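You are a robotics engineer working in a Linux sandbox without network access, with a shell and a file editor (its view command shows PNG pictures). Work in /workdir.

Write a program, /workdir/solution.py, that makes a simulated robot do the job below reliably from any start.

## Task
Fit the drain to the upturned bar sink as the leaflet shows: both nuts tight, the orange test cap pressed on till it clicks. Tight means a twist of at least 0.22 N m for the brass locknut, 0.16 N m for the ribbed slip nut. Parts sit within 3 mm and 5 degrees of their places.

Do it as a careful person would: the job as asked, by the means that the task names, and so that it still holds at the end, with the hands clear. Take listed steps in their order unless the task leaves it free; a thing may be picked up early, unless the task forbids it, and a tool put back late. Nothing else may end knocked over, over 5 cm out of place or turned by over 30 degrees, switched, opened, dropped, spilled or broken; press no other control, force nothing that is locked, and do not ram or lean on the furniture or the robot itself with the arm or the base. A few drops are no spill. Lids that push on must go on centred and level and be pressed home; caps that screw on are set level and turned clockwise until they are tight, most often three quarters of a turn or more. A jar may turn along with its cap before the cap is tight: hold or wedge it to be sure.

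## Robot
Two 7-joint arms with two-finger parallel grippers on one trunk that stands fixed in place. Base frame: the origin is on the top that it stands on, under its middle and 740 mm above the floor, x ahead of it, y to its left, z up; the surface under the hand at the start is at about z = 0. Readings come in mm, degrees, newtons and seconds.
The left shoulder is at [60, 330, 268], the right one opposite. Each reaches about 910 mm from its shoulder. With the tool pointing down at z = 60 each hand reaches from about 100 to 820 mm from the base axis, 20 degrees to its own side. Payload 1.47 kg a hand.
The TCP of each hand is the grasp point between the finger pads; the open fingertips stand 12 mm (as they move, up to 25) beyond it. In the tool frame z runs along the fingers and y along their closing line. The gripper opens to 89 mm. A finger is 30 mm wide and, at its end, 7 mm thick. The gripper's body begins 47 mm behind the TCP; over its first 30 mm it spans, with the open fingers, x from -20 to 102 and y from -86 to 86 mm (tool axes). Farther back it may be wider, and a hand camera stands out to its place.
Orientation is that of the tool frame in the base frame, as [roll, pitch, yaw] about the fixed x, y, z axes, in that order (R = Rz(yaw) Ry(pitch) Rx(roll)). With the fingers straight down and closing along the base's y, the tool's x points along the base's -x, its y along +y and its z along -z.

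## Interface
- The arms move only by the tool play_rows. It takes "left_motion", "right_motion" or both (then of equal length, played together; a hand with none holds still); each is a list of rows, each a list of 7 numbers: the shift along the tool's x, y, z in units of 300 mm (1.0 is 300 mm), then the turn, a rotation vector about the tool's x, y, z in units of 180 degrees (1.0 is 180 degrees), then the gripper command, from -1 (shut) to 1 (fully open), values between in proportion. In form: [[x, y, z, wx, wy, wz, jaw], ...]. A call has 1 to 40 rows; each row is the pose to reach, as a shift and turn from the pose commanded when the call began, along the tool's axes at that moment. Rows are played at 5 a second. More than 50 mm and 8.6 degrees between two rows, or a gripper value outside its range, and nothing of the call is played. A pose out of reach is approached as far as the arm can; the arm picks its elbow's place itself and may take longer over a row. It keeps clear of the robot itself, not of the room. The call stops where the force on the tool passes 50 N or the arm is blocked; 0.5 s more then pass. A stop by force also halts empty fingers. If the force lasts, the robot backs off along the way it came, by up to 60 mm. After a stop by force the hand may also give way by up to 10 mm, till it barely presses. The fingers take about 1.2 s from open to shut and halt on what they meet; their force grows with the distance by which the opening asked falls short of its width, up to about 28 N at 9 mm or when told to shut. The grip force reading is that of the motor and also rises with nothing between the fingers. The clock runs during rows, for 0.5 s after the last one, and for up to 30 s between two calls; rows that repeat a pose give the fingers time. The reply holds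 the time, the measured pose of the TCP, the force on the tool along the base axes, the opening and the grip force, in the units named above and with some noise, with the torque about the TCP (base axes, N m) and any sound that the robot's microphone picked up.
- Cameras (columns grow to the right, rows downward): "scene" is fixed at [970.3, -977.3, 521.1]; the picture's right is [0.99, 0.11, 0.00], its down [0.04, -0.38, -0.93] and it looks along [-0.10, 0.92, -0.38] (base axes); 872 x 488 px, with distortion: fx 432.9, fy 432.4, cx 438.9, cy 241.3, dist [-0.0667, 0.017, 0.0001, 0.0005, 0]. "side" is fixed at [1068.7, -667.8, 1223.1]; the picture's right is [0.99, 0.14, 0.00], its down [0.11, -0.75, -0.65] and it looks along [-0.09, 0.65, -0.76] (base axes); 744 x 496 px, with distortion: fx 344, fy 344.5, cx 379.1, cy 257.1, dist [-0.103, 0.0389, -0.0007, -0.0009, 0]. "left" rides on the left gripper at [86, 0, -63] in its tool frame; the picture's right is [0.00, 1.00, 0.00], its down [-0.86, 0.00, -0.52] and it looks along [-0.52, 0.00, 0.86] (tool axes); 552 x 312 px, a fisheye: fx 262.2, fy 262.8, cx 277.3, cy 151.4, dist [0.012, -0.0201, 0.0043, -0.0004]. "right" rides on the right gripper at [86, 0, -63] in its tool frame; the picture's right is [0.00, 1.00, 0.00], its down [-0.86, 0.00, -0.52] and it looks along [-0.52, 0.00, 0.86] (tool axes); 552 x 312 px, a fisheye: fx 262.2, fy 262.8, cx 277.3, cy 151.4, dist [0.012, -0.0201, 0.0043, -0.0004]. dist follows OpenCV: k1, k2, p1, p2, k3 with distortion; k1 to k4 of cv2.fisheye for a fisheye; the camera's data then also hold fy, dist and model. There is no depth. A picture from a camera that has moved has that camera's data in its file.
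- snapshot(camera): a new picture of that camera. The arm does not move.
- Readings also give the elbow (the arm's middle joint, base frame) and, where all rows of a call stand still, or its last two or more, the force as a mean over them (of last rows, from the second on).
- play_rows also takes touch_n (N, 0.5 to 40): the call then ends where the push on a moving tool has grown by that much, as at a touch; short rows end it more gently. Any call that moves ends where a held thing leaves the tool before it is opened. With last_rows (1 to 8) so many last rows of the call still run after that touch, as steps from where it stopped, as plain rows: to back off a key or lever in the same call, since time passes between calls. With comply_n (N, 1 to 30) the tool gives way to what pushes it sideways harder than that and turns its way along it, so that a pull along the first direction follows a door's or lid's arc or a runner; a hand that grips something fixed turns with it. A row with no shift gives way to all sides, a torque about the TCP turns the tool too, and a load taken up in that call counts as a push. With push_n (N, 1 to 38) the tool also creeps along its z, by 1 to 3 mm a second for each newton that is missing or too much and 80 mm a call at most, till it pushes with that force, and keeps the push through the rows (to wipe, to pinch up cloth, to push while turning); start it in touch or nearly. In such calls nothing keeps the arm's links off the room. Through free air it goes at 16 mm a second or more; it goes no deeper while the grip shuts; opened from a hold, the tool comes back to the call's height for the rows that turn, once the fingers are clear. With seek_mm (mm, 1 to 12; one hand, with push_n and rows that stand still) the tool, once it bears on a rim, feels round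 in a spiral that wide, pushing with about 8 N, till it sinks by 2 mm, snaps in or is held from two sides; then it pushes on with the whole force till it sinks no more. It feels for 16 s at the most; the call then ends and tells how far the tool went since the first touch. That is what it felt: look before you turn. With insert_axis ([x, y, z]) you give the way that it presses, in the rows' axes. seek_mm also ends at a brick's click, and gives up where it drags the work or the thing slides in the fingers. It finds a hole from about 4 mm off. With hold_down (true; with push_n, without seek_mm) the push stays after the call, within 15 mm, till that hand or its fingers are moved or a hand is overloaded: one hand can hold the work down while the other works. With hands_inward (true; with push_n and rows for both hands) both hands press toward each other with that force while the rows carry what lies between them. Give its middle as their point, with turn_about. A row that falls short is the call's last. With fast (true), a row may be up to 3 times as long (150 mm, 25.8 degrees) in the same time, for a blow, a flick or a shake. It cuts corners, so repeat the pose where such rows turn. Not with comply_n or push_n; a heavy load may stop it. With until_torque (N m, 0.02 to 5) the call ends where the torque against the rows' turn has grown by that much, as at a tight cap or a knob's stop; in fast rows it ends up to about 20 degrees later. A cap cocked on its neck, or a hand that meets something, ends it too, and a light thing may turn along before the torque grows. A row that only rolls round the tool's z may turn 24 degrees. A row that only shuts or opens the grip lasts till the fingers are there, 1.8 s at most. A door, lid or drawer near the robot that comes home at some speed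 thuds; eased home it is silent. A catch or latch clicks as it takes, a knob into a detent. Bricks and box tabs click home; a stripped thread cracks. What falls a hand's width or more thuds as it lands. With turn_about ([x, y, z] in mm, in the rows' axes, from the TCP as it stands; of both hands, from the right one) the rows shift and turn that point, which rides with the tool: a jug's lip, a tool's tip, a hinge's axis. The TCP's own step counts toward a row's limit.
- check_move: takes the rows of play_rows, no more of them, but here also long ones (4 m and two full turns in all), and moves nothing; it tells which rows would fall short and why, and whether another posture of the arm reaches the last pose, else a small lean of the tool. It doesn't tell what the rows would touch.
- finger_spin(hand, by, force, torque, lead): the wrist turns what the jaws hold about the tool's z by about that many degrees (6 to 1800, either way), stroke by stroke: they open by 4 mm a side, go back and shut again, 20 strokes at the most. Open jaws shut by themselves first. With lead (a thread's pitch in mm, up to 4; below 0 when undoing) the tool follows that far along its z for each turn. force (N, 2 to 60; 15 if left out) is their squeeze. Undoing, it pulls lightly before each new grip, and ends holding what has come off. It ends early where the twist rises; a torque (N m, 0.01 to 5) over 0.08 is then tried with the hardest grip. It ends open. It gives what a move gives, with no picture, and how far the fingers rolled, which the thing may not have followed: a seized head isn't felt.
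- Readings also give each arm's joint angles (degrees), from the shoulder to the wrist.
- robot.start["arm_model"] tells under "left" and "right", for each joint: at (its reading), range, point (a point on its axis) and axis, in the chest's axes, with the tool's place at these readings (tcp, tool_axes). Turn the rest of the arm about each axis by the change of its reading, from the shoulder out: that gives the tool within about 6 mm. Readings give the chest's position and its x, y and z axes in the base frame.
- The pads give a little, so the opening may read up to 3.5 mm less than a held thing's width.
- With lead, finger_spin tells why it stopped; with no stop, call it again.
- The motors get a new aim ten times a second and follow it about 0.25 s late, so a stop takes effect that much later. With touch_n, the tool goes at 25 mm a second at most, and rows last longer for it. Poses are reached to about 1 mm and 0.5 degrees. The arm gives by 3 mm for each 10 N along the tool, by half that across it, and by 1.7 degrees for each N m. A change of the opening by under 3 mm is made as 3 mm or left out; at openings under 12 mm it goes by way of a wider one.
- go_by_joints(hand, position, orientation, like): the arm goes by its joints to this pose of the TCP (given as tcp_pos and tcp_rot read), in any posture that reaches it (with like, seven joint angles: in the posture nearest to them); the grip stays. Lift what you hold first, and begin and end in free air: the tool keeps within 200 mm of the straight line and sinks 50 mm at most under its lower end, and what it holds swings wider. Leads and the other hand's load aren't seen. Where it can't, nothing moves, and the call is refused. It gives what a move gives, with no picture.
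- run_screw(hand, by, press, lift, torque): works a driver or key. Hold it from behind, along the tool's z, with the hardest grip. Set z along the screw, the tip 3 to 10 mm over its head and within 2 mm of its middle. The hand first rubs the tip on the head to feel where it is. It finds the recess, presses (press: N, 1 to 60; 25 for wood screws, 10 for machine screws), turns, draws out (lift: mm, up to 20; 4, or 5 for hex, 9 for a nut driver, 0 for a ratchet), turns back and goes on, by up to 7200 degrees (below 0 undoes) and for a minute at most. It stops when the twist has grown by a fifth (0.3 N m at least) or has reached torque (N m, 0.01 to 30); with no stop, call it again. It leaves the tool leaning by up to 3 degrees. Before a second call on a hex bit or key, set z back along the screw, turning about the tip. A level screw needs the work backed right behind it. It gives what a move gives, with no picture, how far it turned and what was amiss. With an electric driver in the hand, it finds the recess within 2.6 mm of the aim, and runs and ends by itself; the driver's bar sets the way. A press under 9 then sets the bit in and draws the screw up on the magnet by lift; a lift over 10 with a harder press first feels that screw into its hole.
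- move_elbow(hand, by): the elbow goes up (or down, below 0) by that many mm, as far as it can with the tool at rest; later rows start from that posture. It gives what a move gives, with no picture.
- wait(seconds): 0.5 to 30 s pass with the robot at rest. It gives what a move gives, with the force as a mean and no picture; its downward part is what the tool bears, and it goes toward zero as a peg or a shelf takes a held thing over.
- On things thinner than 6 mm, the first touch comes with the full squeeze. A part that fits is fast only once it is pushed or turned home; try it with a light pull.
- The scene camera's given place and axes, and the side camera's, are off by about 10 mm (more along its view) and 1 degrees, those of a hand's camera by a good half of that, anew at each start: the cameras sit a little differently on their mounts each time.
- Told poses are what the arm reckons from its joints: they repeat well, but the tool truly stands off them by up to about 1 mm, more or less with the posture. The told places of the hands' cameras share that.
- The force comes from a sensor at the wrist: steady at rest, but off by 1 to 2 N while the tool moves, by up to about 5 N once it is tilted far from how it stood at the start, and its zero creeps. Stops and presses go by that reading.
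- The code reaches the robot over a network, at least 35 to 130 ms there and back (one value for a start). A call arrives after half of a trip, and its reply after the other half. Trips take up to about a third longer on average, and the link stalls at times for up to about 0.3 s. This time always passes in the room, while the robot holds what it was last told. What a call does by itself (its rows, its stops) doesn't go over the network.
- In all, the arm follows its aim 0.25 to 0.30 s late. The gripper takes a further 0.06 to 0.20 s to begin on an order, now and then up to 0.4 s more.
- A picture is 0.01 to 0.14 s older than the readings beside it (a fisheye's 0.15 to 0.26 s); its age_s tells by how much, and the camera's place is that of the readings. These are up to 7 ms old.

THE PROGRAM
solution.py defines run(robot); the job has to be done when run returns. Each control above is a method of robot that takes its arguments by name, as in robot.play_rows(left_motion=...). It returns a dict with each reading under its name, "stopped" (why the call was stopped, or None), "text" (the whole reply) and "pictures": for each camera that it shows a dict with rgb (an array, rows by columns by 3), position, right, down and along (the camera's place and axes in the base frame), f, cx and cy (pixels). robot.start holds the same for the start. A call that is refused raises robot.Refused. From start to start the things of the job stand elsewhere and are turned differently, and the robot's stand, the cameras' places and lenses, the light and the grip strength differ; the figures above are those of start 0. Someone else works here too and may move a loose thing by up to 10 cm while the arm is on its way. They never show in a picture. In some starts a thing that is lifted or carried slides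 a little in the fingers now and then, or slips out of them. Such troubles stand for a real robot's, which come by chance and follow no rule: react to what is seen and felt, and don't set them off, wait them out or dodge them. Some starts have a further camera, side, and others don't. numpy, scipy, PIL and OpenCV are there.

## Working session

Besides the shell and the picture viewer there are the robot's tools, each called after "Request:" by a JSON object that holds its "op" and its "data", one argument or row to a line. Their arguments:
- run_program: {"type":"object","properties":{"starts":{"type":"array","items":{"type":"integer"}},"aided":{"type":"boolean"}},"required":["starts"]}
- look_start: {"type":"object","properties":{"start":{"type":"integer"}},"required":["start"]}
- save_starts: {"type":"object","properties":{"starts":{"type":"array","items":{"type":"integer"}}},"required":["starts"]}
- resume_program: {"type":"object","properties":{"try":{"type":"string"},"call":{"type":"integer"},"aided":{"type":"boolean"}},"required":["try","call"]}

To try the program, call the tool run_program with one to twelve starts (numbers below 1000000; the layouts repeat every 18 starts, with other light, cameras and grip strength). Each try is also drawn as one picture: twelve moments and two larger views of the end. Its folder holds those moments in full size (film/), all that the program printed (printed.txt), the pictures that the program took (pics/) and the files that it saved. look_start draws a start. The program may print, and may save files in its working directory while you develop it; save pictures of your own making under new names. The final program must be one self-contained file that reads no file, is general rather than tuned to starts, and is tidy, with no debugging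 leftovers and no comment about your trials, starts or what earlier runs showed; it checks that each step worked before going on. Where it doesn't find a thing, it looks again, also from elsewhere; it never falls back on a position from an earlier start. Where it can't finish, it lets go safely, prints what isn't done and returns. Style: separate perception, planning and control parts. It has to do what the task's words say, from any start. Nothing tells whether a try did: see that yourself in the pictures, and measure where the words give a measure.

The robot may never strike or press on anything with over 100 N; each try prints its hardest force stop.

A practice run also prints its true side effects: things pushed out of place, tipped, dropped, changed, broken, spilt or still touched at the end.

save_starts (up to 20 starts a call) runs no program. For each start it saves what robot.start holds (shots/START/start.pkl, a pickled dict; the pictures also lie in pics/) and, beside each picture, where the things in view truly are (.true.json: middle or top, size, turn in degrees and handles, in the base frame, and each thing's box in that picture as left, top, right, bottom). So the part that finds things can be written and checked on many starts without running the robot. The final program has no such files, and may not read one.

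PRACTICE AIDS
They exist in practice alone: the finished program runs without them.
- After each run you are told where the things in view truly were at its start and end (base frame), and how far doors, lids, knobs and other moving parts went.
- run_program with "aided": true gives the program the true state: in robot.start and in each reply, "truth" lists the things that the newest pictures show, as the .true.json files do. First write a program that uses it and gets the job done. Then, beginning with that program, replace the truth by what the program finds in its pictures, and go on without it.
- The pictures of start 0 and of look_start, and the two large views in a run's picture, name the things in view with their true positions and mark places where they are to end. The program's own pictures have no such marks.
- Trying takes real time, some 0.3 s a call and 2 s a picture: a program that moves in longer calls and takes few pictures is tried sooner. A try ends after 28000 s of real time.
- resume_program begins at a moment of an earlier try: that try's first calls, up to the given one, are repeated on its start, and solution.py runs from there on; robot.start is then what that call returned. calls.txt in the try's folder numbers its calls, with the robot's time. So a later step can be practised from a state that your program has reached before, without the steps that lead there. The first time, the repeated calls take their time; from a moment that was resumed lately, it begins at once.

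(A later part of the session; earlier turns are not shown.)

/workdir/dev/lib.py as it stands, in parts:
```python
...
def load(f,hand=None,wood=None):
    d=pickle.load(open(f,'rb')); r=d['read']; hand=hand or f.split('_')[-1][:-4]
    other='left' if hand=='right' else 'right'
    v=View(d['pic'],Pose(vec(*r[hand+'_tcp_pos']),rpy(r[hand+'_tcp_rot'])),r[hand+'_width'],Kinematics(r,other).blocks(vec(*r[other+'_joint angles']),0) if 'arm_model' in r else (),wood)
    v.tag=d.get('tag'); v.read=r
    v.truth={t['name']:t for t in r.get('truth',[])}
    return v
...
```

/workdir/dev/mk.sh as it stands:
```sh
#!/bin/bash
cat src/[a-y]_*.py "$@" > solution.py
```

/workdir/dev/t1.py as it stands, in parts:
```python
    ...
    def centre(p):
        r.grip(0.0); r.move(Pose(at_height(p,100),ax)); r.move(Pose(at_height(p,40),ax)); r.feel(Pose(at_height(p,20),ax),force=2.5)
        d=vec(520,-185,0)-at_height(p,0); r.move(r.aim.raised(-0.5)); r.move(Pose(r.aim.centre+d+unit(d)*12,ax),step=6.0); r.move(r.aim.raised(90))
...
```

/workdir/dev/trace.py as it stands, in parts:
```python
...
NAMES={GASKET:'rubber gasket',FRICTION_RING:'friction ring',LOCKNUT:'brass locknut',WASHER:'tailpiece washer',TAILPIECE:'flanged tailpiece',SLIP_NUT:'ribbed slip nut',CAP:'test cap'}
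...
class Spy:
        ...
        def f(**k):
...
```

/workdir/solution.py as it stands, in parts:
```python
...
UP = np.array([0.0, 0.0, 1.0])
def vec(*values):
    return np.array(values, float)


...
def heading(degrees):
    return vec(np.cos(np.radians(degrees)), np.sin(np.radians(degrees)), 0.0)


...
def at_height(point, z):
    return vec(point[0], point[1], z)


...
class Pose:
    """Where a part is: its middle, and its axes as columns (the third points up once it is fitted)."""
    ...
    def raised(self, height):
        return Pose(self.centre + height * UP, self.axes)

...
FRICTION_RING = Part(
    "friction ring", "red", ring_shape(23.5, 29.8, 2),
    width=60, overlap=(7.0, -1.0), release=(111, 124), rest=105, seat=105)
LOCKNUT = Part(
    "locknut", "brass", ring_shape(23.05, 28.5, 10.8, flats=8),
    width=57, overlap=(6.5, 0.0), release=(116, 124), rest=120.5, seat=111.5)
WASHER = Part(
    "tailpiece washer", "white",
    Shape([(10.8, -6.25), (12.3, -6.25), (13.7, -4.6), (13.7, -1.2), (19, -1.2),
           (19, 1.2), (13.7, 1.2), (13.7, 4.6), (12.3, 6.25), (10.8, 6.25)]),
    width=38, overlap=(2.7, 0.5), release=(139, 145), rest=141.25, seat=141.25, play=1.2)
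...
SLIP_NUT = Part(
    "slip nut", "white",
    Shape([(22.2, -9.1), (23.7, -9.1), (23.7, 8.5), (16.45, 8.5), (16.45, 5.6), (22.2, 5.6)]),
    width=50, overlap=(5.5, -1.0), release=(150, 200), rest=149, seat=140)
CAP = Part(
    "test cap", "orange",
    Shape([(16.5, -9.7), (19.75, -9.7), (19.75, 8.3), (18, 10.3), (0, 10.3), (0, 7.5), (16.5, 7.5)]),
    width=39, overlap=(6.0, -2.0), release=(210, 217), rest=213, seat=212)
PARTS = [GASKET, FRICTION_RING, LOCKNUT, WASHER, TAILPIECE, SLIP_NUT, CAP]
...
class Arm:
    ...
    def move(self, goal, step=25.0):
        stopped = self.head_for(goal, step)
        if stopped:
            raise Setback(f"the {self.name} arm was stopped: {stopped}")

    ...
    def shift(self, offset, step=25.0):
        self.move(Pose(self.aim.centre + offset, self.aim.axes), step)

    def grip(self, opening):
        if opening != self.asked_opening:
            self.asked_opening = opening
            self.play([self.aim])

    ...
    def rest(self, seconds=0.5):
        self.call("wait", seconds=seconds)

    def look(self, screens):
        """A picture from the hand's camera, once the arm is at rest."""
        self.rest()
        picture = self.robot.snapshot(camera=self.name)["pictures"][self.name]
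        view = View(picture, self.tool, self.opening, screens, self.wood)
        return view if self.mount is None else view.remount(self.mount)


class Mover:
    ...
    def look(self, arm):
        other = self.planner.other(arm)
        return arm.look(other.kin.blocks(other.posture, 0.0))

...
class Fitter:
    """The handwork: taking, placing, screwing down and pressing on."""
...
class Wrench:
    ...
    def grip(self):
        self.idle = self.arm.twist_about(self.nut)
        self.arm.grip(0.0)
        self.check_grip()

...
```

View /workdir/pics/m.png

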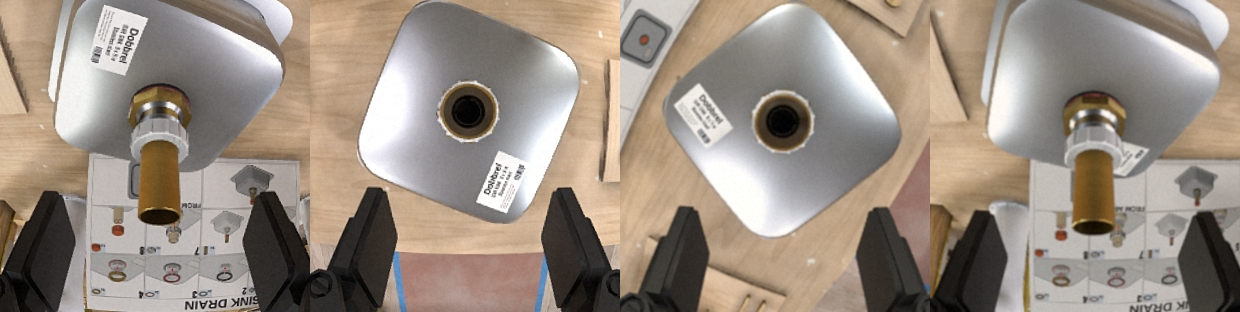

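```bash
cd /workdir; cat > dev/rehearse4.py <<'EOF'

# ---- practice only: let go of parts while they are lowered, to rehearse the recovery
_lower=Fitter.lower; DONE=set(); RNG=[]
def lower(f,arm,goal,probes):
    part=f.grasp.part
    if not RNG:
        RNG.append(np.random.default_rng(int(abs(f.cell.sink.centre[0])*1000)))
        RNG.append({SLIP_NUT,*[PARTS[i] for i in RNG[0].choice([0,1,2,2,3,4,6],2,replace=False)]})
    rng=RNG[0]
    if part in RNG[1] and part not in DONE:
        DONE.add(part)
        def feel(aside,*a,**k):
            del arm.feel
            off=heading(rng.uniform(0,360))*(rng.uniform(1,5) if part is SLIP_NUT else rng.uniform(0,1.2))
            u=rng.uniform(0.2,0.8) if part in (LOCKNUT,FRICTION_RING) else rng.uniform(0,0.3)
            arm.shift(off); arm.feel(Pose(arm.aim.centre+u*(aside.centre[2]-arm.aim.centre[2])*UP,arm.aim.axes))
            arm.grip(part.width+12); arm.rest(1.0); up=part in (SLIP_NUT,CAP,WASHER)
            if up: arm.move(arm.aim.raised(30))
            arm.grip(0.0); f.mover.look(arm); t=SPY.T.get(NAMES[part])
            _print('DROP',part.name,'p%d'%SPY.n,'w%.0f'%arm.opening,t and (np.round(vec(*t['centre'])-at_height(f.cell.sink.centre,0)),t['tilt']))
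            return True
        arm.feel=feel
    return _lower(f,arm,goal,probes)
Fitter.lower=lower
EOF
dev/mk.sh dev/trace.py dev/rehearse4.py; python -c "import ast;ast.parse(open('solution.py').read())"
```

```text
(no output)
```

Request:
{"op": "run_program", "data": {
  "starts": [216,218,220,222,224,226,228,230,231,233,235,237],
  "aided": true
}}

```text
start 216: the program ran to its end; ended at 1412 s after 949 calls; force stops 0; side effects: none; picture: runs/091_start216/film.png
truly, at the start (base frame, mm): upturned bar sink middle [492.0, 37.0, 70.0], turned -74.0 degrees; rubber gasket middle [609.0, -223.0, 23.0], turned 101.0 degrees; friction ring middle [544.0, -308.0, 22.0], turned 101.0 degrees; tailpiece washer middle [474.0, 485.0, 6.0], turned 35.0 degrees; flanged tailpiece middle [472.0, 310.0, 47.0], turned 163.0 degrees; brass locknut middle [452.0, -255.0, 27.0], turned 101.0 degrees; ribbed slip nut middle [633.0, 443.0, 9.0], turned -54.0 degrees; test cap middle [346.0, 393.0, 10.0], turned -162.0 degrees; leaflet middle [199.0, -36.0, 133.0], turned 90.0 degrees
truly, at the end (base frame, mm): upturned bar sink middle [492.0, 35.0, 70.0], turned -75.0 degrees; rubber gasket middle [492.0, 36.0, 102.0], turned 168.0 degrees; friction ring middle [492.0, 34.0, 105.0], turned -32.0 degrees; tailpiece washer middle [492.0, 35.0, 141.0], turned -42.0 degrees; flanged tailpiece middle [492.0, 35.0, 180.0], turned 147.0 degrees; brass locknut middle [492.0, 35.0, 111.0], turned -164.0 degrees; ribbed slip nut middle [492.0, 35.0, 209.0], turned 128.0 degrees; test cap middle [346.0, 393.0, 10.0], turned -162.0 degrees; pipe board middle [490.0, 360.0, 15.0], turned 90.0 degrees; ring board middle [537.0, -273.0, 11.0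], turned 101.0 degrees
DROP rubber gasket p15 w0 (array([  0.,   2., 102.]), 0)
#106 Setback: the rubber gasket is not in the hand.
DROP locknut p26 w57 (array([  1.,   1., 120.]), 0)
DROP slip nut p45 w0 (array([  0.,   1., 209.]), 26)
#400 Setback: the slip nut is not in the hand.
#456 Setback: the slip nut is no longer where it was.
#505 Setback: the slip nut was not found.
#575 Setback: no safe way there was found.
#580 Setback: no safe way there was found.
#595 Setback: no safe way there was found.
#654 Setback: the slip nut is no longer where it was.
#692 Setback: the slip nut is no longer where it was.
#721 Setback: the slip nut is no longer where it was.
#769 Setback: the slip nut is no longer where it was.
#807 Setback: the slip nut is no longer where it was.
#837 Setback: the slip nut is no longer where it was.
#885 Setback: the slip nut is no longer where it was.
#914 Setback: the slip nut is no longer where it was.
#944 Stopped: the slip nut is no longer where it was. Not done: slip nut, test cap.
done 5/7, 141 pictures, cpu 300s, wall 1885s

start 218: the program ran to its end; ended at 2453 s after 1442 calls; force stops 0; side effects: none; picture: runs/091_start218/film.png
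truly, at the start (base frame, mm): upturned bar sink middle [493.0, 123.0, 70.0], turned -21.0 degrees; rubber gasket middle [604.0, -173.0, 23.0], turned 96.0 degrees; friction ring middle [532.0, -251.0, 22.0], turned 96.0 degrees; tailpiece washer middle [373.0, 339.0, 6.0], turned 138.0 degrees; flanged tailpiece middle [350.0, 439.0, 38.0], turned -62.0 degrees; brass locknut middle [445.0, -190.0, 27.0], turned 96.0 degrees; ribbed slip nut middle [554.0, 548.0, 9.0], turned 114.0 degrees; test cap middle [634.0, 412.0, 10.0], turned 178.0 degrees; leaflet middle [197.0, 28.0, 133.0], turned 90.0 degrees; ring board middle [528.0, -216.0, 11.0], turned 96.0 degrees; pipe board middle [490.0, 410.0, 15.0], turned 90.0 degrees
truly, at the end (base frame, mm): upturned bar sink middle [494.0, 123.0, 70.0], turned -23.0 degrees; rubber gasket middle [494.0, 124.0, 102.0], turned -2.0 degrees; friction ring middle [493.0, 123.0, 105.0], turned 175.0 degrees; tailpiece washer middle [495.0, 125.0, 141.0], turned 132.0 degrees; flanged tailpiece middle [494.0, 125.0, 180.0], turned 145.0 degrees; brass locknut middle [494.0, 123.0, 111.0], turned -166.0 degrees; ribbed slip nut middle [494.0, 127.0, 209.0], turned 145.0 degrees; test cap middle [634.0, 412.0, 10.0], turned 178.0 degrees; pipe board middle [490.0, 410.0, 15.0], turned 90.0 degrees
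DROP locknut p25 w40 (array([  0.,   1., 120.]), 0)
#199 Setback: the locknut is not in the hand.
#318 Setback: the tailpiece washer is no longer where it was.
DROP tailpiece p46 w0 (array([-146., -193.,   18.]), 92)
#450 Setback: the tailpiece is not in the hand.
#499 Setback: the tailpiece cannot be lowered as it is held.
DROP slip nut p63 w0 (array([ -0.,   1., 209.]), 32)
#599 Setback: the slip nut is not in the hand.
#701 Setback: the tailpiece is no longer where it was.
#785 Setback: the tailpiece washer was not found.
#852 Setback: the tailpiece washer was not found.
#906 Setback: the tailpiece washer was not found.
#969 Setback: no safe way there was found.
#1044 Setback: the tailpiece washer was not found.
#1092 Setback: the tailpiece washer was not found.
#1147 Setback: the tailpiece washer was not found.
#1220 Setback: the tailpiece washer was not found.
#1261 Setback: no safe way there was found.
#1264 Setback: no safe way there was found.
#1329 Setback: the tailpiece washer was not found.
#1379 Setback: the tailpiece washer was not found.
#1435 Stopped: the tailpiece washer was not found. Not done: tailpiece washer, tailpiece, slip nut, test cap.
done 3/7, 232 pictures, cpu 708s, wall 3307s

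start 220: the program ran to its end; ended at 1095 s after 716 calls; force stops 0; side effects: none; picture: runs/091_start220/film.png
truly, at the start (base frame, mm): upturned bar sink middle [420.0, 36.0, 70.0], turned 51.0 degrees; rubber gasket middle [280.0, -229.0, 23.0], turned 45.0 degrees; friction ring middle [174.0, -221.0, 22.0], turned 45.0 degrees; tailpiece washer middle [680.0, 70.0, 6.0], turned -172.0 degrees; flanged tailpiece middle [476.0, 290.0, 17.0], turned -126.0 degrees; brass locknut middle [168.0, -115.0, 27.0], turned 45.0 degrees; ribbed slip nut middle [718.0, 267.0, 15.0], turned -118.0 degrees; test cap middle [588.0, 177.0, 19.0], turned 101.0 degrees; leaflet middle [281.0, 324.0, 133.0], turned 46.0 degrees; pipe board middle [618.0, 230.0, 15.0], turned 47.0 degrees
truly, at the end (base frame, mm): upturned bar sink middle [419.0, 41.0, 70.0], turned 48.0 degrees; rubber gasket middle [419.0, 41.0, 102.0], turned 175.0 degrees; friction ring middle [419.0, 40.0, 105.0], turned -4.0 degrees; tailpiece washer middle [419.0, 41.0, 141.0], turned -176.0 degrees; flanged tailpiece middle [420.0, 40.0, 180.0], turned -79.0 degrees; brass locknut middle [419.0, 41.0, 111.0], turned 19.0 degrees; ribbed slip nut middle [419.0, 41.0, 140.0], turned 93.0 degrees; test cap middle [420.0, 40.0, 212.0], turned 115.0 degrees; pipe board middle [618.0, 230.0, 15.0], turned 47.0 degrees; leaflet middle [281.0, 324.0, 133.0], turned 46.0 degrees
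truly, parts that move: teal box left front ear turns from 90 (shut) to 0 (open) degrees: 0 at the start, 0 to 0 on the way, 0 at the end; teal box front wall turns from 90 (shut) to 0 (open) degrees: 0 at the start, 0 to 0 on the way, 0 at the end; teal box right front ear turns from 90 (shut) to 0 (open) degrees: 0 at the start, 0 to 0 on the way, 0 at the end
DROP locknut p27 w40 (array([  0.,   0., 120.]), 0)
#188 Setback: the locknut is not in the hand.
DROP tailpiece p45 w32 (array([ -0.,   1., 180.]), 0)
DROP slip nut p52 w0 (array([  2.,  -0., 209.]), 31)
#434 Setback: the slip nut is not in the hand.
#444 Setback: the slip nut is hung up.
done 7/7, 67 pictures, cpu 82s, wall 1516s

start 222: the program ran to its end; ended at 2326 s after 1402 calls; force stops 0; side effects: none; picture: runs/091_start222/film.png
truly, at the start (base frame, mm): upturned bar sink middle [479.0, 42.0, 70.0], turned 86.0 degrees; rubber gasket middle [589.0, -205.0, 23.0], turned 98.0 degrees; friction ring middle [519.0, -286.0, 22.0], turned 98.0 degrees; tailpiece washer middle [503.0, 228.0, 6.0], turned 54.0 degrees; flanged tailpiece middle [557.0, 467.0, 38.0], turned 13.0 degrees; brass locknut middle [431.0, -227.0, 27.0], turned 98.0 degrees; ribbed slip nut middle [350.0, 413.0, 9.0], turned 178.0 degrees; test cap middle [528.0, 395.0, 19.0], turned 75.0 degrees; leaflet middle [187.0, -16.0, 133.0], turned 91.0 degrees; pipe board middle [490.0, 360.0, 15.0], turned 90.0 degrees; ring board middle [515.0, -251.0, 11.0], turned 98.0 degrees
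truly, at the end (base frame, mm): upturned bar sink middle [479.0, 42.0, 70.0], turned 85.0 degrees; rubber gasket middle [479.0, 42.0, 102.0], turned 174.0 degrees; friction ring middle [480.0, 42.0, 105.0], turned 178.0 degrees; tailpiece washer middle [479.0, 41.0, 141.0], turned -18.0 degrees; flanged tailpiece middle [479.0, 41.0, 180.0], turned 102.0 degrees; brass locknut middle [479.0, 42.0, 111.0], turned -164.0 degrees; ribbed slip nut middle [478.0, 37.0, 209.0], turned 171.0 degrees; test cap middle [528.0, 395.0, 19.0], turned 75.0 degrees; pipe board middle [490.0, 360.0, 15.0], turned 90.0 degrees; ring board middle [515.0, -251.0, 11.0], turned 98.0 degrees
DROP locknut p25 w40 (array([ -1.,  -0., 120.]), 0)
#196 Setback: the locknut is not in the hand.
#370 Setback: the left arm was stopped: stopped in row 3 (left hand): the held thing left the tool; the commanded pose is now the measured one.
#371 Setback: the tailpiece is not in the hand.
DROP slip nut p48 w0 (array([ -1.,  -4., 209.]), 40)
#478 Setback: the slip nut is not in the hand.
#548 Setback: the slip nut is no longer where it was.
#607 Setback: no safe way there was found.
#656 Setback: the slip nut is no longer where it was.
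#732 Setback: the slip nut is no longer where it was.
#800 Setback: the slip nut is no longer where it was.
#886 Setback: the slip nut is no longer where it was.
#953 Setback: the slip nut is no longer where it was.
#1026 Setback: the slip nut is no longer where it was.
#1116 Setback: the slip nut is no longer where it was.
#1195 Setback: the slip nut is no longer where it was.
#1269 Setback: the slip nut is no longer where it was.
#1338 Setback: the slip nut was not found.
#1365 Setback: the slip nut is no longer where it was.
#1398 Stopped: the slip nut is no longer where it was. Not done: slip nut, test cap.
done 5/7, 195 pictures, cpu 586s, wall 2963s

start 224: the program ran to its end; ended at 2111 s after 1248 calls; force stops 0; side effects: none; picture: runs/091_start224/film.png
truly, at the start (base frame, mm): upturned bar sink middle [498.0, 78.0, 70.0], turned -107.0 degrees; rubber gasket middle [569.0, -175.0, 23.0], turned 87.0 degrees; friction ring middle [485.0, -240.0, 22.0], turned 87.0 degrees; tailpiece washer middle [496.0, 395.0, 15.0], turned -85.0 degrees; flanged tailpiece middle [350.0, 403.0, 17.0], turned 85.0 degrees; brass locknut middle [410.0, -166.0, 27.0], turned 87.0 degrees; ribbed slip nut middle [349.0, 296.0, 9.0], turned -27.0 degrees; test cap middle [632.0, 343.0, 10.0], turned -113.0 degrees; leaflet middle [215.0, -10.0, 133.0], turned 90.0 degrees; ring board middle [487.0, -205.0, 11.0], turned 87.0 degrees
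truly, at the end (base frame, mm): upturned bar sink middle [498.0, 79.0, 70.0], turned -111.0 degrees; rubber gasket middle [499.0, 79.0, 102.0], turned 26.0 degrees; friction ring middle [498.0, 79.0, 105.0], turned 160.0 degrees; tailpiece washer middle [498.0, 78.0, 141.0], turned -102.0 degrees; flanged tailpiece middle [498.0, 78.0, 180.0], turned 138.0 degrees; brass locknut middle [498.0, 79.0, 111.0], turned 151.0 degrees; ribbed slip nut middle [499.0, 78.0, 208.0], turned -144.0 degrees; test cap middle [632.0, 343.0, 10.0], turned -113.0 degrees; pipe board middle [490.0, 360.0, 15.0], turned 90.0 degrees
DROP locknut p25 w39 (array([  0.,  -2., 120.]), 0)
#214 Setback: the locknut is not in the hand.
DROP tailpiece washer p35 w0 (array([ -1.,   0., 141.]), 0)
#370 Setback: the tailpiece washer is not in the hand.
DROP slip nut p53 w0 (array([  2.,  -1., 208.]), 21)
#540 Setback: the slip nut is not in the hand.
#548 Setback: the slip nut is hung up.
#555 Setback: the slip nut is no longer where it was.
#631 Setback: the slip nut is no longer where it was.
#670 Setback: the slip nut is no longer where it was.
#714 Setback: the slip nut was not found.
#774 Setback: the slip nut is no longer where it was.
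#831 Setback: the slip nut is no longer where it was.
#892 Setback: the slip nut is no longer where it was.
#959 Setback: the slip nut is no longer where it was.
#1022 Setback: the slip nut is no longer where it was.
#1085 Setback: the slip nut is no longer where it was.
#1154 Setback: the slip nut is no longer where it was.
#1216 Setback: the slip nut is no longer where it was.
#1238 Stopped: the slip nut is no longer where it was. Not done: slip nut, test cap.
done 5/7, 192 pictures, cpu 547s, wall 2744s

start 226: the program ran to its end; ended at 1774 s after 1064 calls; force stops 0; side effects: drain gasket is still touched; picture: runs/091_start226/film.png
truly, at the start (base frame, mm): upturned bar sink middle [476.0, 30.0, 70.0], turned 104.0 degrees; rubber gasket middle [590.0, -233.0, 23.0], turned 103.0 degrees; friction ring middle [528.0, -319.0, 22.0], turned 103.0 degrees; tailpiece washer middle [376.0, 274.0, 6.0], turned 117.0 degrees; flanged tailpiece middle [419.0, 507.0, 18.0], turned 3.0 degrees; brass locknut middle [434.0, -269.0, 27.0], turned 103.0 degrees; ribbed slip nut middle [623.0, 234.0, 9.0], turned 1.0 degrees; test cap middle [554.0, 492.0, 10.0], turned -22.0 degrees; leaflet middle [170.0, -30.0, 133.0], turned 87.0 degrees; ring board middle [520.0, -285.0, 11.0], turned 103.0 degrees
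truly, at the end (base frame, mm): upturned bar sink middle [476.0, 30.0, 70.0], turned 104.0 degrees; rubber gasket middle [487.0, -548.0, 284.0], turned 165.0 degrees; friction ring middle [528.0, -319.0, 22.0], turned 103.0 degrees; tailpiece washer middle [376.0, 274.0, 6.0], turned 117.0 degrees; flanged tailpiece middle [419.0, 507.0, 18.0], turned 3.0 degrees; brass locknut middle [434.0, -269.0, 27.0], turned 103.0 degrees; ribbed slip nut middle [623.0, 234.0, 9.0], turned 1.0 degrees; test cap middle [554.0, 492.0, 10.0], turned -22.0 degrees; pipe board middle [490.0, 360.0, 15.0], turned 90.0 degrees; ring board middle [520.0, -285.0, 11.0], turned 103.0 degrees
DROP rubber gasket p15 w11 (array([ -0.,  -1., 150.]), 1)
#141 Setback: the rubber gasket is not seen on the spigot.
#216 Setback: the rubber gasket was not found.
#273 Setback: the rubber gasket was not found.
#348 Setback: the rubber gasket was not found.
#407 Setback: the rubber gasket was not found.
#473 Setback: the rubber gasket was not found.
#540 Setback: the rubber gasket was not found.
#600 Setback: the rubber gasket was not found.
#662 Setback: the rubber gasket was not found.
#742 Setback: the rubber gasket was not found.
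#799 Setback: the rubber gasket was not found.
#859 Setback: the rubber gasket was not found.
#933 Setback: the rubber gasket was not found.
#1004 Setback: the rubber gasket was not found.
#1061 Stopped: the rubber gasket was not found. Not done: rubber gasket, friction ring, locknut, tailpiece washer, tailpiece, slip nut, test cap.
done 0/7, 207 pictures, cpu 582s, wall 3418s

start 228: the program ran to its end; ended at 1201 s after 784 calls; force stops 0; side effects: none; picture: runs/091_start228/film.png
truly, at the start (base frame, mm): upturned bar sink middle [514.0, 72.0, 70.0], turned 99.0 degrees; rubber gasket middle [623.0, -174.0, 23.0], turned 87.0 degrees; friction ring middle [539.0, -240.0, 22.0], turned 87.0 degrees; tailpiece washer middle [402.0, 423.0, 15.0], turned -179.0 degrees; flanged tailpiece middle [627.0, 347.0, 38.0], turned -101.0 degrees; brass locknut middle [463.0, -166.0, 27.0], turned 87.0 degrees; ribbed slip nut middle [481.0, 550.0, 14.0], turned -145.0 degrees; test cap middle [406.0, 276.0, 10.0], turned -4.0 degrees; leaflet middle [182.0, 42.0, 133.0], turned 91.0 degrees; ring board middle [541.0, -205.0, 11.0], turned 87.0 degrees; pipe board middle [467.0, 443.0, 15.0], turned 105.0 degrees
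truly, at the end (base frame, mm): upturned bar sink middle [516.0, 74.0, 70.0], turned 97.0 degrees; rubber gasket middle [516.0, 73.0, 102.0], turned 34.0 degrees; friction ring middle [517.0, 74.0, 105.0], turned 177.0 degrees; tailpiece washer middle [516.0, 74.0, 141.0], turned -124.0 degrees; flanged tailpiece middle [516.0, 74.0, 180.0], turned -42.0 degrees; brass locknut middle [516.0, 74.0, 111.0], turned -161.0 degrees; ribbed slip nut middle [516.0, 74.0, 140.0], turned -42.0 degrees; test cap middle [516.0, 74.0, 212.0], turned -93.0 degrees; pipe board middle [469.0, 443.0, 15.0], turned 105.0 degrees
DROP friction ring p20 w45 (array([ -0.,  -1., 105.]), 0)
#179 Setback: the friction ring is not in the hand.
DROP locknut p26 w57 (array([ -1.,  -0., 120.]), 0)
#347 Setback: the fingers did not close on the tailpiece washer.
#376 Setback: the tailpiece washer is no longer where it was.
DROP slip nut p56 w0 (array([ -1.,  -0., 209.]), 24)
#543 Setback: the slip nut is not in the hand.
#554 Setback: the slip nut is hung up.
done 7/7, 70 pictures, cpu 93s, wall 1725s

start 230: the program ran to its end; ended at 2202 s after 1274 calls; force stops 0; side effects: none; picture: runs/091_start230/film.png
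truly, at the start (base frame, mm): upturned bar sink middle [481.0, 107.0, 70.0], turned 160.0 degrees; rubber gasket middle [604.0, -225.0, 23.0], turned 86.0 degrees; friction ring middle [519.0, -289.0, 22.0], turned 86.0 degrees; tailpiece washer middle [349.0, 469.0, 6.0], turned -74.0 degrees; flanged tailpiece middle [439.0, 374.0, 47.0], turned 6.0 degrees; brass locknut middle [444.0, -213.0, 27.0], turned 86.0 degrees; ribbed slip nut middle [631.0, 447.0, 9.0], turned -114.0 degrees; test cap middle [484.0, 522.0, 10.0], turned -1.0 degrees; leaflet middle [175.0, 33.0, 133.0], turned 87.0 degrees; ring board middle [521.0, -254.0, 11.0], turned 86.0 degrees
truly, at the end (base frame, mm): upturned bar sink middle [480.0, 109.0, 70.0], turned 159.0 degrees; rubber gasket middle [481.0, 109.0, 102.0], turned 1.0 degrees; friction ring middle [480.0, 109.0, 105.0], turned -171.0 degrees; tailpiece washer middle [479.0, 109.0, 141.0], turned -105.0 degrees; flanged tailpiece middle [479.0, 109.0, 180.0], turned -35.0 degrees; brass locknut middle [480.0, 109.0, 111.0], turned 67.0 degrees; ribbed slip nut middle [478.0, 108.0, 209.0], turned 132.0 degrees; test cap middle [484.0, 522.0, 10.0], turned -1.0 degrees; pipe board middle [488.0, 403.0, 15.0], turned 89.0 degrees; ring board middle [521.0, -254.0, 11.0], turned 86.0 degrees
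DROP friction ring p20 w40 (array([  0.,  -1., 105.]), 0)
#159 Setback: the friction ring is not in the hand.
DROP tailpiece washer p34 w0 (array([ -1.,   0., 141.]), 0)
#341 Setback: the tailpiece washer is not in the hand.
DROP slip nut p45 w0 (array([ -2.,   0., 209.]), 30)
#432 Setback: the slip nut is not in the hand.
#496 Setback: the slip nut is no longer where it was.
#555 Setback: the slip nut was not found.
#599 Setback: the slip nut is no longer where it was.
#653 Setback: the slip nut was not found.
#719 Setback: the slip nut is no longer where it was.
#810 Setback: the slip nut is no longer where it was.
#859 Setback: the slip nut was not found.
#921 Setback: the slip nut is no longer where it was.
#1002 Setback: the slip nut was not found.
#1050 Setback: the slip nut is no longer where it was.
#1097 Setback: the slip nut was not found.
#1170 Setback: the slip nut is no longer where it was.
#1223 Setback: the slip nut was not found.
#1269 Stopped: the slip nut is no longer where it was. Not done: slip nut, test cap.
done 5/7, 205 pictures, cpu 622s, wall 2888s

start 231: the program ran to its end; ended at 1000 s after 681 calls; force stops 0; side effects: none; picture: runs/091_start231/film.png
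truly, at the start (base frame, mm): upturned bar sink middle [472.0, 13.0, 70.0], turned -79.0 degrees; rubber gasket middle [600.0, -234.0, 23.0], turned 95.0 degrees; friction ring middle [527.0, -310.0, 22.0], turned 95.0 degrees; tailpiece washer middle [626.0, 371.0, 6.0], turned -102.0 degrees; flanged tailpiece middle [627.0, 492.0, 38.0], turned 129.0 degrees; brass locknut middle [441.0, -248.0, 27.0], turned 95.0 degrees; ribbed slip nut middle [493.0, 491.0, 9.0], turned -45.0 degrees; test cap middle [370.0, 394.0, 19.0], turned -139.0 degrees; leaflet middle [181.0, -12.0, 133.0], turned 96.0 degrees; ring board middle [524.0, -275.0, 11.0], turned 95.0 degrees; pipe board middle [462.0, 332.0, 15.0], turned 93.0 degrees
truly, at the end (base frame, mm): upturned bar sink middle [469.0, 15.0, 70.0], turned -80.0 degrees; rubber gasket middle [471.0, 15.0, 102.0], turned 54.0 degrees; friction ring middle [470.0, 15.0, 105.0], turned 88.0 degrees; flanged tailpiece middle [469.0, 15.0, 180.0], turned -145.0 degrees; brass locknut middle [469.0, 15.0, 111.0], turned 135.0 degrees; ribbed slip nut middle [469.0, 15.0, 140.0], turned -76.0 degrees; test cap middle [469.0, 15.0, 212.0], turned -138.0 degrees; pipe board middle [462.0, 332.0, 15.0], turned 93.0 degrees; ring board middle [524.0, -275.0, 11.0], turned 95.0 degrees
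DROP rubber gasket p15 w0 (array([ -0.,   0., 102.]), 0)
#134 Setback: the rubber gasket is not in the hand.
DROP slip nut p45 w0 (array([  1.,   1., 209.]), 26)
#414 Setback: the slip nut is not in the hand.
#422 Setback: the slip nut is hung up.
DROP test cap p59 w0 (array([ -0.,   1., 213.]), 0)
#645 Setback: the test cap is not in the hand.
done 7/7, 61 pictures, cpu 79s, wall 1427s

start 233: the program ran to its end; ended at 993 s after 635 calls; force stops 0; side effects: none; picture: runs/091_start233/film.png
truly, at the start (base frame, mm): upturned bar sink middle [438.0, 35.0, 70.0], turned 48.0 degrees; rubber gasket middle [331.0, -248.0, 23.0], turned 31.0 degrees; friction ring middle [230.0, -216.0, 22.0], turned 31.0 degrees; tailpiece washer middle [674.0, 416.0, 11.0], turned -107.0 degrees; flanged tailpiece middle [702.0, 100.0, 38.0], turned 13.0 degrees; brass locknut middle [248.0, -111.0, 27.0], turned 31.0 degrees; ribbed slip nut middle [588.0, 155.0, 9.0], turned 46.0 degrees; test cap middle [714.0, 367.0, 19.0], turned -145.0 degrees; leaflet middle [277.0, 303.0, 133.0], turned 49.0 degrees
truly, at the end (base frame, mm): upturned bar sink middle [439.0, 38.0, 70.0], turned 46.0 degrees; rubber gasket middle [439.0, 38.0, 102.0], turned 154.0 degrees; friction ring middle [439.0, 37.0, 105.0], turned -18.0 degrees; tailpiece washer middle [439.0, 37.0, 141.0], turned 133.0 degrees; flanged tailpiece middle [439.0, 37.0, 180.0], turned 11.0 degrees; brass locknut middle [439.0, 38.0, 111.0], turned 153.0 degrees; ribbed slip nut middle [439.0, 38.0, 140.0], turned -43.0 degrees; test cap middle [439.0, 37.0, 212.0], turned 154.0 degrees; pipe board middle [690.0, 288.0, 15.0], turned 46.0 degrees; leaflet middle [277.0, 303.0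, 133.0], turned 49.0 degrees
truly, parts that move: teal box front wall turns from 90 (shut) to 0 (open) degrees: 0 at the start, 0 to 0 on the way, 0 at the end
DROP rubber gasket p15 w0 (array([  0.,   2., 102.]), 0)
#109 Setback: the rubber gasket is not in the hand.
#171 Setback: the locknut is not in the hand.
#217 Setback: the left arm was stopped: stopped in row 3 (left hand): the held thing left the tool; the commanded pose is now the measured one.
#218 Setback: the locknut is not in the hand.
#410 Setback: the slip nut is no longer where it was.
DROP slip nut p56 w0 (array([ -1.,   1., 149.]), 0)
#458 Setback: the slip nut is not in the hand.
DROP test cap p64 w0 (array([ -1.,   2., 213.]), 0)
#605 Setback: the test cap is not in the hand.
done 7/7, 66 pictures, cpu 83s, wall 1428s

start 235: the program ran to its end; ended at 1166 s after 764 calls; force stops 0; side effects: none; picture: runs/091_start235/film.png
truly, at the start (base frame, mm): upturned bar sink middle [479.0, 4.0, 70.0], turned -168.0 degrees; rubber gasket middle [583.0, -278.0, 23.0], turned 88.0 degrees; friction ring middle [500.0, -344.0, 22.0], turned 88.0 degrees; tailpiece washer middle [584.0, 227.0, 8.0], turned -32.0 degrees; flanged tailpiece middle [318.0, 363.0, 17.0], turned 88.0 degrees; brass locknut middle [423.0, -271.0, 27.0], turned 88.0 degrees; ribbed slip nut middle [610.0, 446.0, 9.0], turned 179.0 degrees; test cap middle [543.0, 315.0, 19.0], turned 102.0 degrees; leaflet middle [190.0, 51.0, 133.0], turned 88.0 degrees; ring board middle [501.0, -309.0, 11.0], turned 88.0 degrees
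truly, at the end (base frame, mm): upturned bar sink middle [477.0, 4.0, 70.0], turned -171.0 degrees; rubber gasket middle [477.0, 5.0, 102.0], turned 56.0 degrees; friction ring middle [477.0, 4.0, 105.0], turned 139.0 degrees; tailpiece washer middle [478.0, 3.0, 141.0], turned -173.0 degrees; flanged tailpiece middle [478.0, 4.0, 180.0], turned 94.0 degrees; brass locknut middle [477.0, 4.0, 111.0], turned 95.0 degrees; ribbed slip nut middle [477.0, 4.0, 140.0], turned -79.0 degrees; test cap middle [478.0, 4.0, 212.0], turned 17.0 degrees; ring board middle [502.0, -309.0, 11.0], turned 88.0 degrees; pipe board middle [467.0, 308.0, 15.0], turned 96.0 degrees
DROP tailpiece p43 w32 (array([  0.,   1., 180.]), 0)
DROP slip nut p51 w0 (array([ -1.,   3., 209.]), 26)
#482 Setback: the slip nut is not in the hand.
#491 Setback: the slip nut is hung up.
#499 Setback: the slip nut is no longer where it was.
#517 Setback: the slip nut is hung up.
DROP test cap p71 w0 (array([  1.,   0., 213.]), 0)
#738 Setback: the test cap is not in the hand.
done 7/7, 73 pictures, cpu 104s, wall 1692s

start 237: the program ran to its end; ended at 1146 s after 801 calls; force stops 0; side effects: none; picture: runs/091_start237/film.png
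truly, at the start (base frame, mm): upturned bar sink middle [497.0, 12.0, 70.0], turned 99.0 degrees; rubber gasket middle [543.0, -245.0, 23.0], turned 107.0 degrees; friction ring middle [488.0, -335.0, 22.0], turned 107.0 degrees; tailpiece washer middle [400.0, 307.0, 6.0], turned -47.0 degrees; flanged tailpiece middle [510.0, 258.0, 17.0], turned 162.0 degrees; brass locknut middle [390.0, -292.0, 27.0], turned 107.0 degrees; ribbed slip nut middle [367.0, 418.0, 9.0], turned -86.0 degrees; test cap middle [618.0, 353.0, 16.0], turned 163.0 degrees; leaflet middle [179.0, -22.0, 133.0], turned 95.0 degrees; pipe board middle [517.0, 399.0, 15.0], turned 80.0 degrees
truly, at the end (base frame, mm): upturned bar sink middle [495.0, 11.0, 70.0], turned 96.0 degrees; rubber gasket middle [494.0, 11.0, 102.0], turned 45.0 degrees; friction ring middle [494.0, 11.0, 105.0], turned 97.0 degrees; tailpiece washer middle [495.0, 11.0, 141.0], turned -70.0 degrees; flanged tailpiece middle [495.0, 11.0, 180.0], turned -72.0 degrees; brass locknut middle [495.0, 11.0, 111.0], turned 130.0 degrees; ribbed slip nut middle [495.0, 11.0, 140.0], turned -113.0 degrees; test cap middle [495.0, 11.0, 212.0], turned 39.0 degrees; pipe board middle [517.0, 399.0, 15.0], turned 80.0 degrees; ring board middle [477.0, -302.0, 11.0], turned 107.0 degrees
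DROP rubber gasket p15 w0 (array([  0.,  -0., 102.]), 0)
#140 Setback: the rubber gasket is not in the hand.
DROP tailpiece washer p33 w0 (array([  1.,  -1., 141.]), 0)
#356 Setback: the tailpiece washer is not in the hand.
#449 Setback: the slip nut is no longer where it was.
DROP slip nut p50 w0 (array([  0.,  -0., 208.]), 22)
#515 Setback: the slip nut is not in the hand.
#524 Setback: the slip nut is hung up.
#543 Setback: the slip nut is hung up.
done 7/7, 67 pictures, cpu 91s, wall 1657s
```

```bash
cd /workdir; sed -n '/p13 /,/p18 /p' runs/091_start226/log.txt | cut -c1-190 | head -40; cat > dev/pp.py <<'EOF'
import sys,glob,pickle,cv2,numpy as np
ims=[]
for a in sys.argv[2:]:
    r,n=a.split(':')
    for k in n.split(','):
        f=glob.glob(f'/workdir/runs/{r}/p_{int(k):03d}_*.pkl')[0]; im=pickle.load(open(f,'rb'))['pic']['rgb'][:,120:432].copy()
        cv2.putText(im,f'{r[-3:]} p{k}',(3,14),0,0.5,(255,255,0),1); ims.append(im)
c=int(sys.argv[1])
while len(ims)%c: ims.append(ims[0]*0)
cv2.imwrite('/workdir/pics/m.png',np.vstack([np.hstack(ims[i:i+c]) for i in range(0,len(ims),c)])[...,::-1])
EOF
python dev/pp.py 6 091_start226:13,14,15,16,17,19
```

```text
#112 p13 155s sight_held rubber gasket from [  0.2 -24.2  21.4] ax-0.1 to [  0.  -24.7  21. ] t179.3 y-91 s=1.67 ax-0.6 | err [-0.1 -1.2 -0.4] t0 
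#115 p13 160s start right c2/0 q[ 58  14 -21 101   6  66  35] [476.    4.3 160.1] t179.3 y-0 
#117 p14 161s sight_held rubber gasket from [  0.  -24.7  21. ] ax-0.6 to [  0.1 -24.7  21.7] t179.3 y-91 s=1.66 ax-0.1 | err [ 0.3 -1.   0.5] t1 
#117 p14 161s sight_stack [477.3  30.4 140. ] t0.0 y14 s=0.55| err [1.3 0.4 0. ] t0 y104.0 
#125 p14 170s feel False right [478.1   5.7 172.1] F[-0.1  0.   0. ] w10.8 short 0.6 
#130 p15 175s lower True 
#134 p16 178s sight_stack [477.5  30.5 140. ] t0.0 y14 s=0.38| err [1.5 0.5 0. ] t0 y104.0 
#134 p16 178s sight_on_stack rubber gasket [477.3  25.6 131.5] t35.9 y90 s=0.89| err [  0.3 -12.4 -73.5] t1 y-164.0 
#136 p16 184s park True right 
#138 p16 186s start left c3/0 q[-145  -43  165   55   18  101   23] [562.   30.5 222.7] t160.0 y0 
#141 p17 189s sight_stack [474.9  29.3 140. ] t0.0 y14 s=0.48| err [-1.1 -0.7  0. ] t0 y104.0 
#141 p17 189s sight_on_stack rubber gasket [474.9  29.2 102.3] t0.1 y14 s=0.72| err [ -16.1  570.2 -176.7] t1 y167.0 
#141 p17 189s >> Setback: the rubber gasket is not seen on the spigot.
#142 p17 191s start left c1/0 q[-141  -43  158   56   22  102   21] [559.5  29.3 222.7] t160.0 y0 
#144 p18 192s sight_stack [475.2  29.3 140. ] t0.0 y14 s=0.47| err [-0.8 -0.7  0. ] t0 y104.0 
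```

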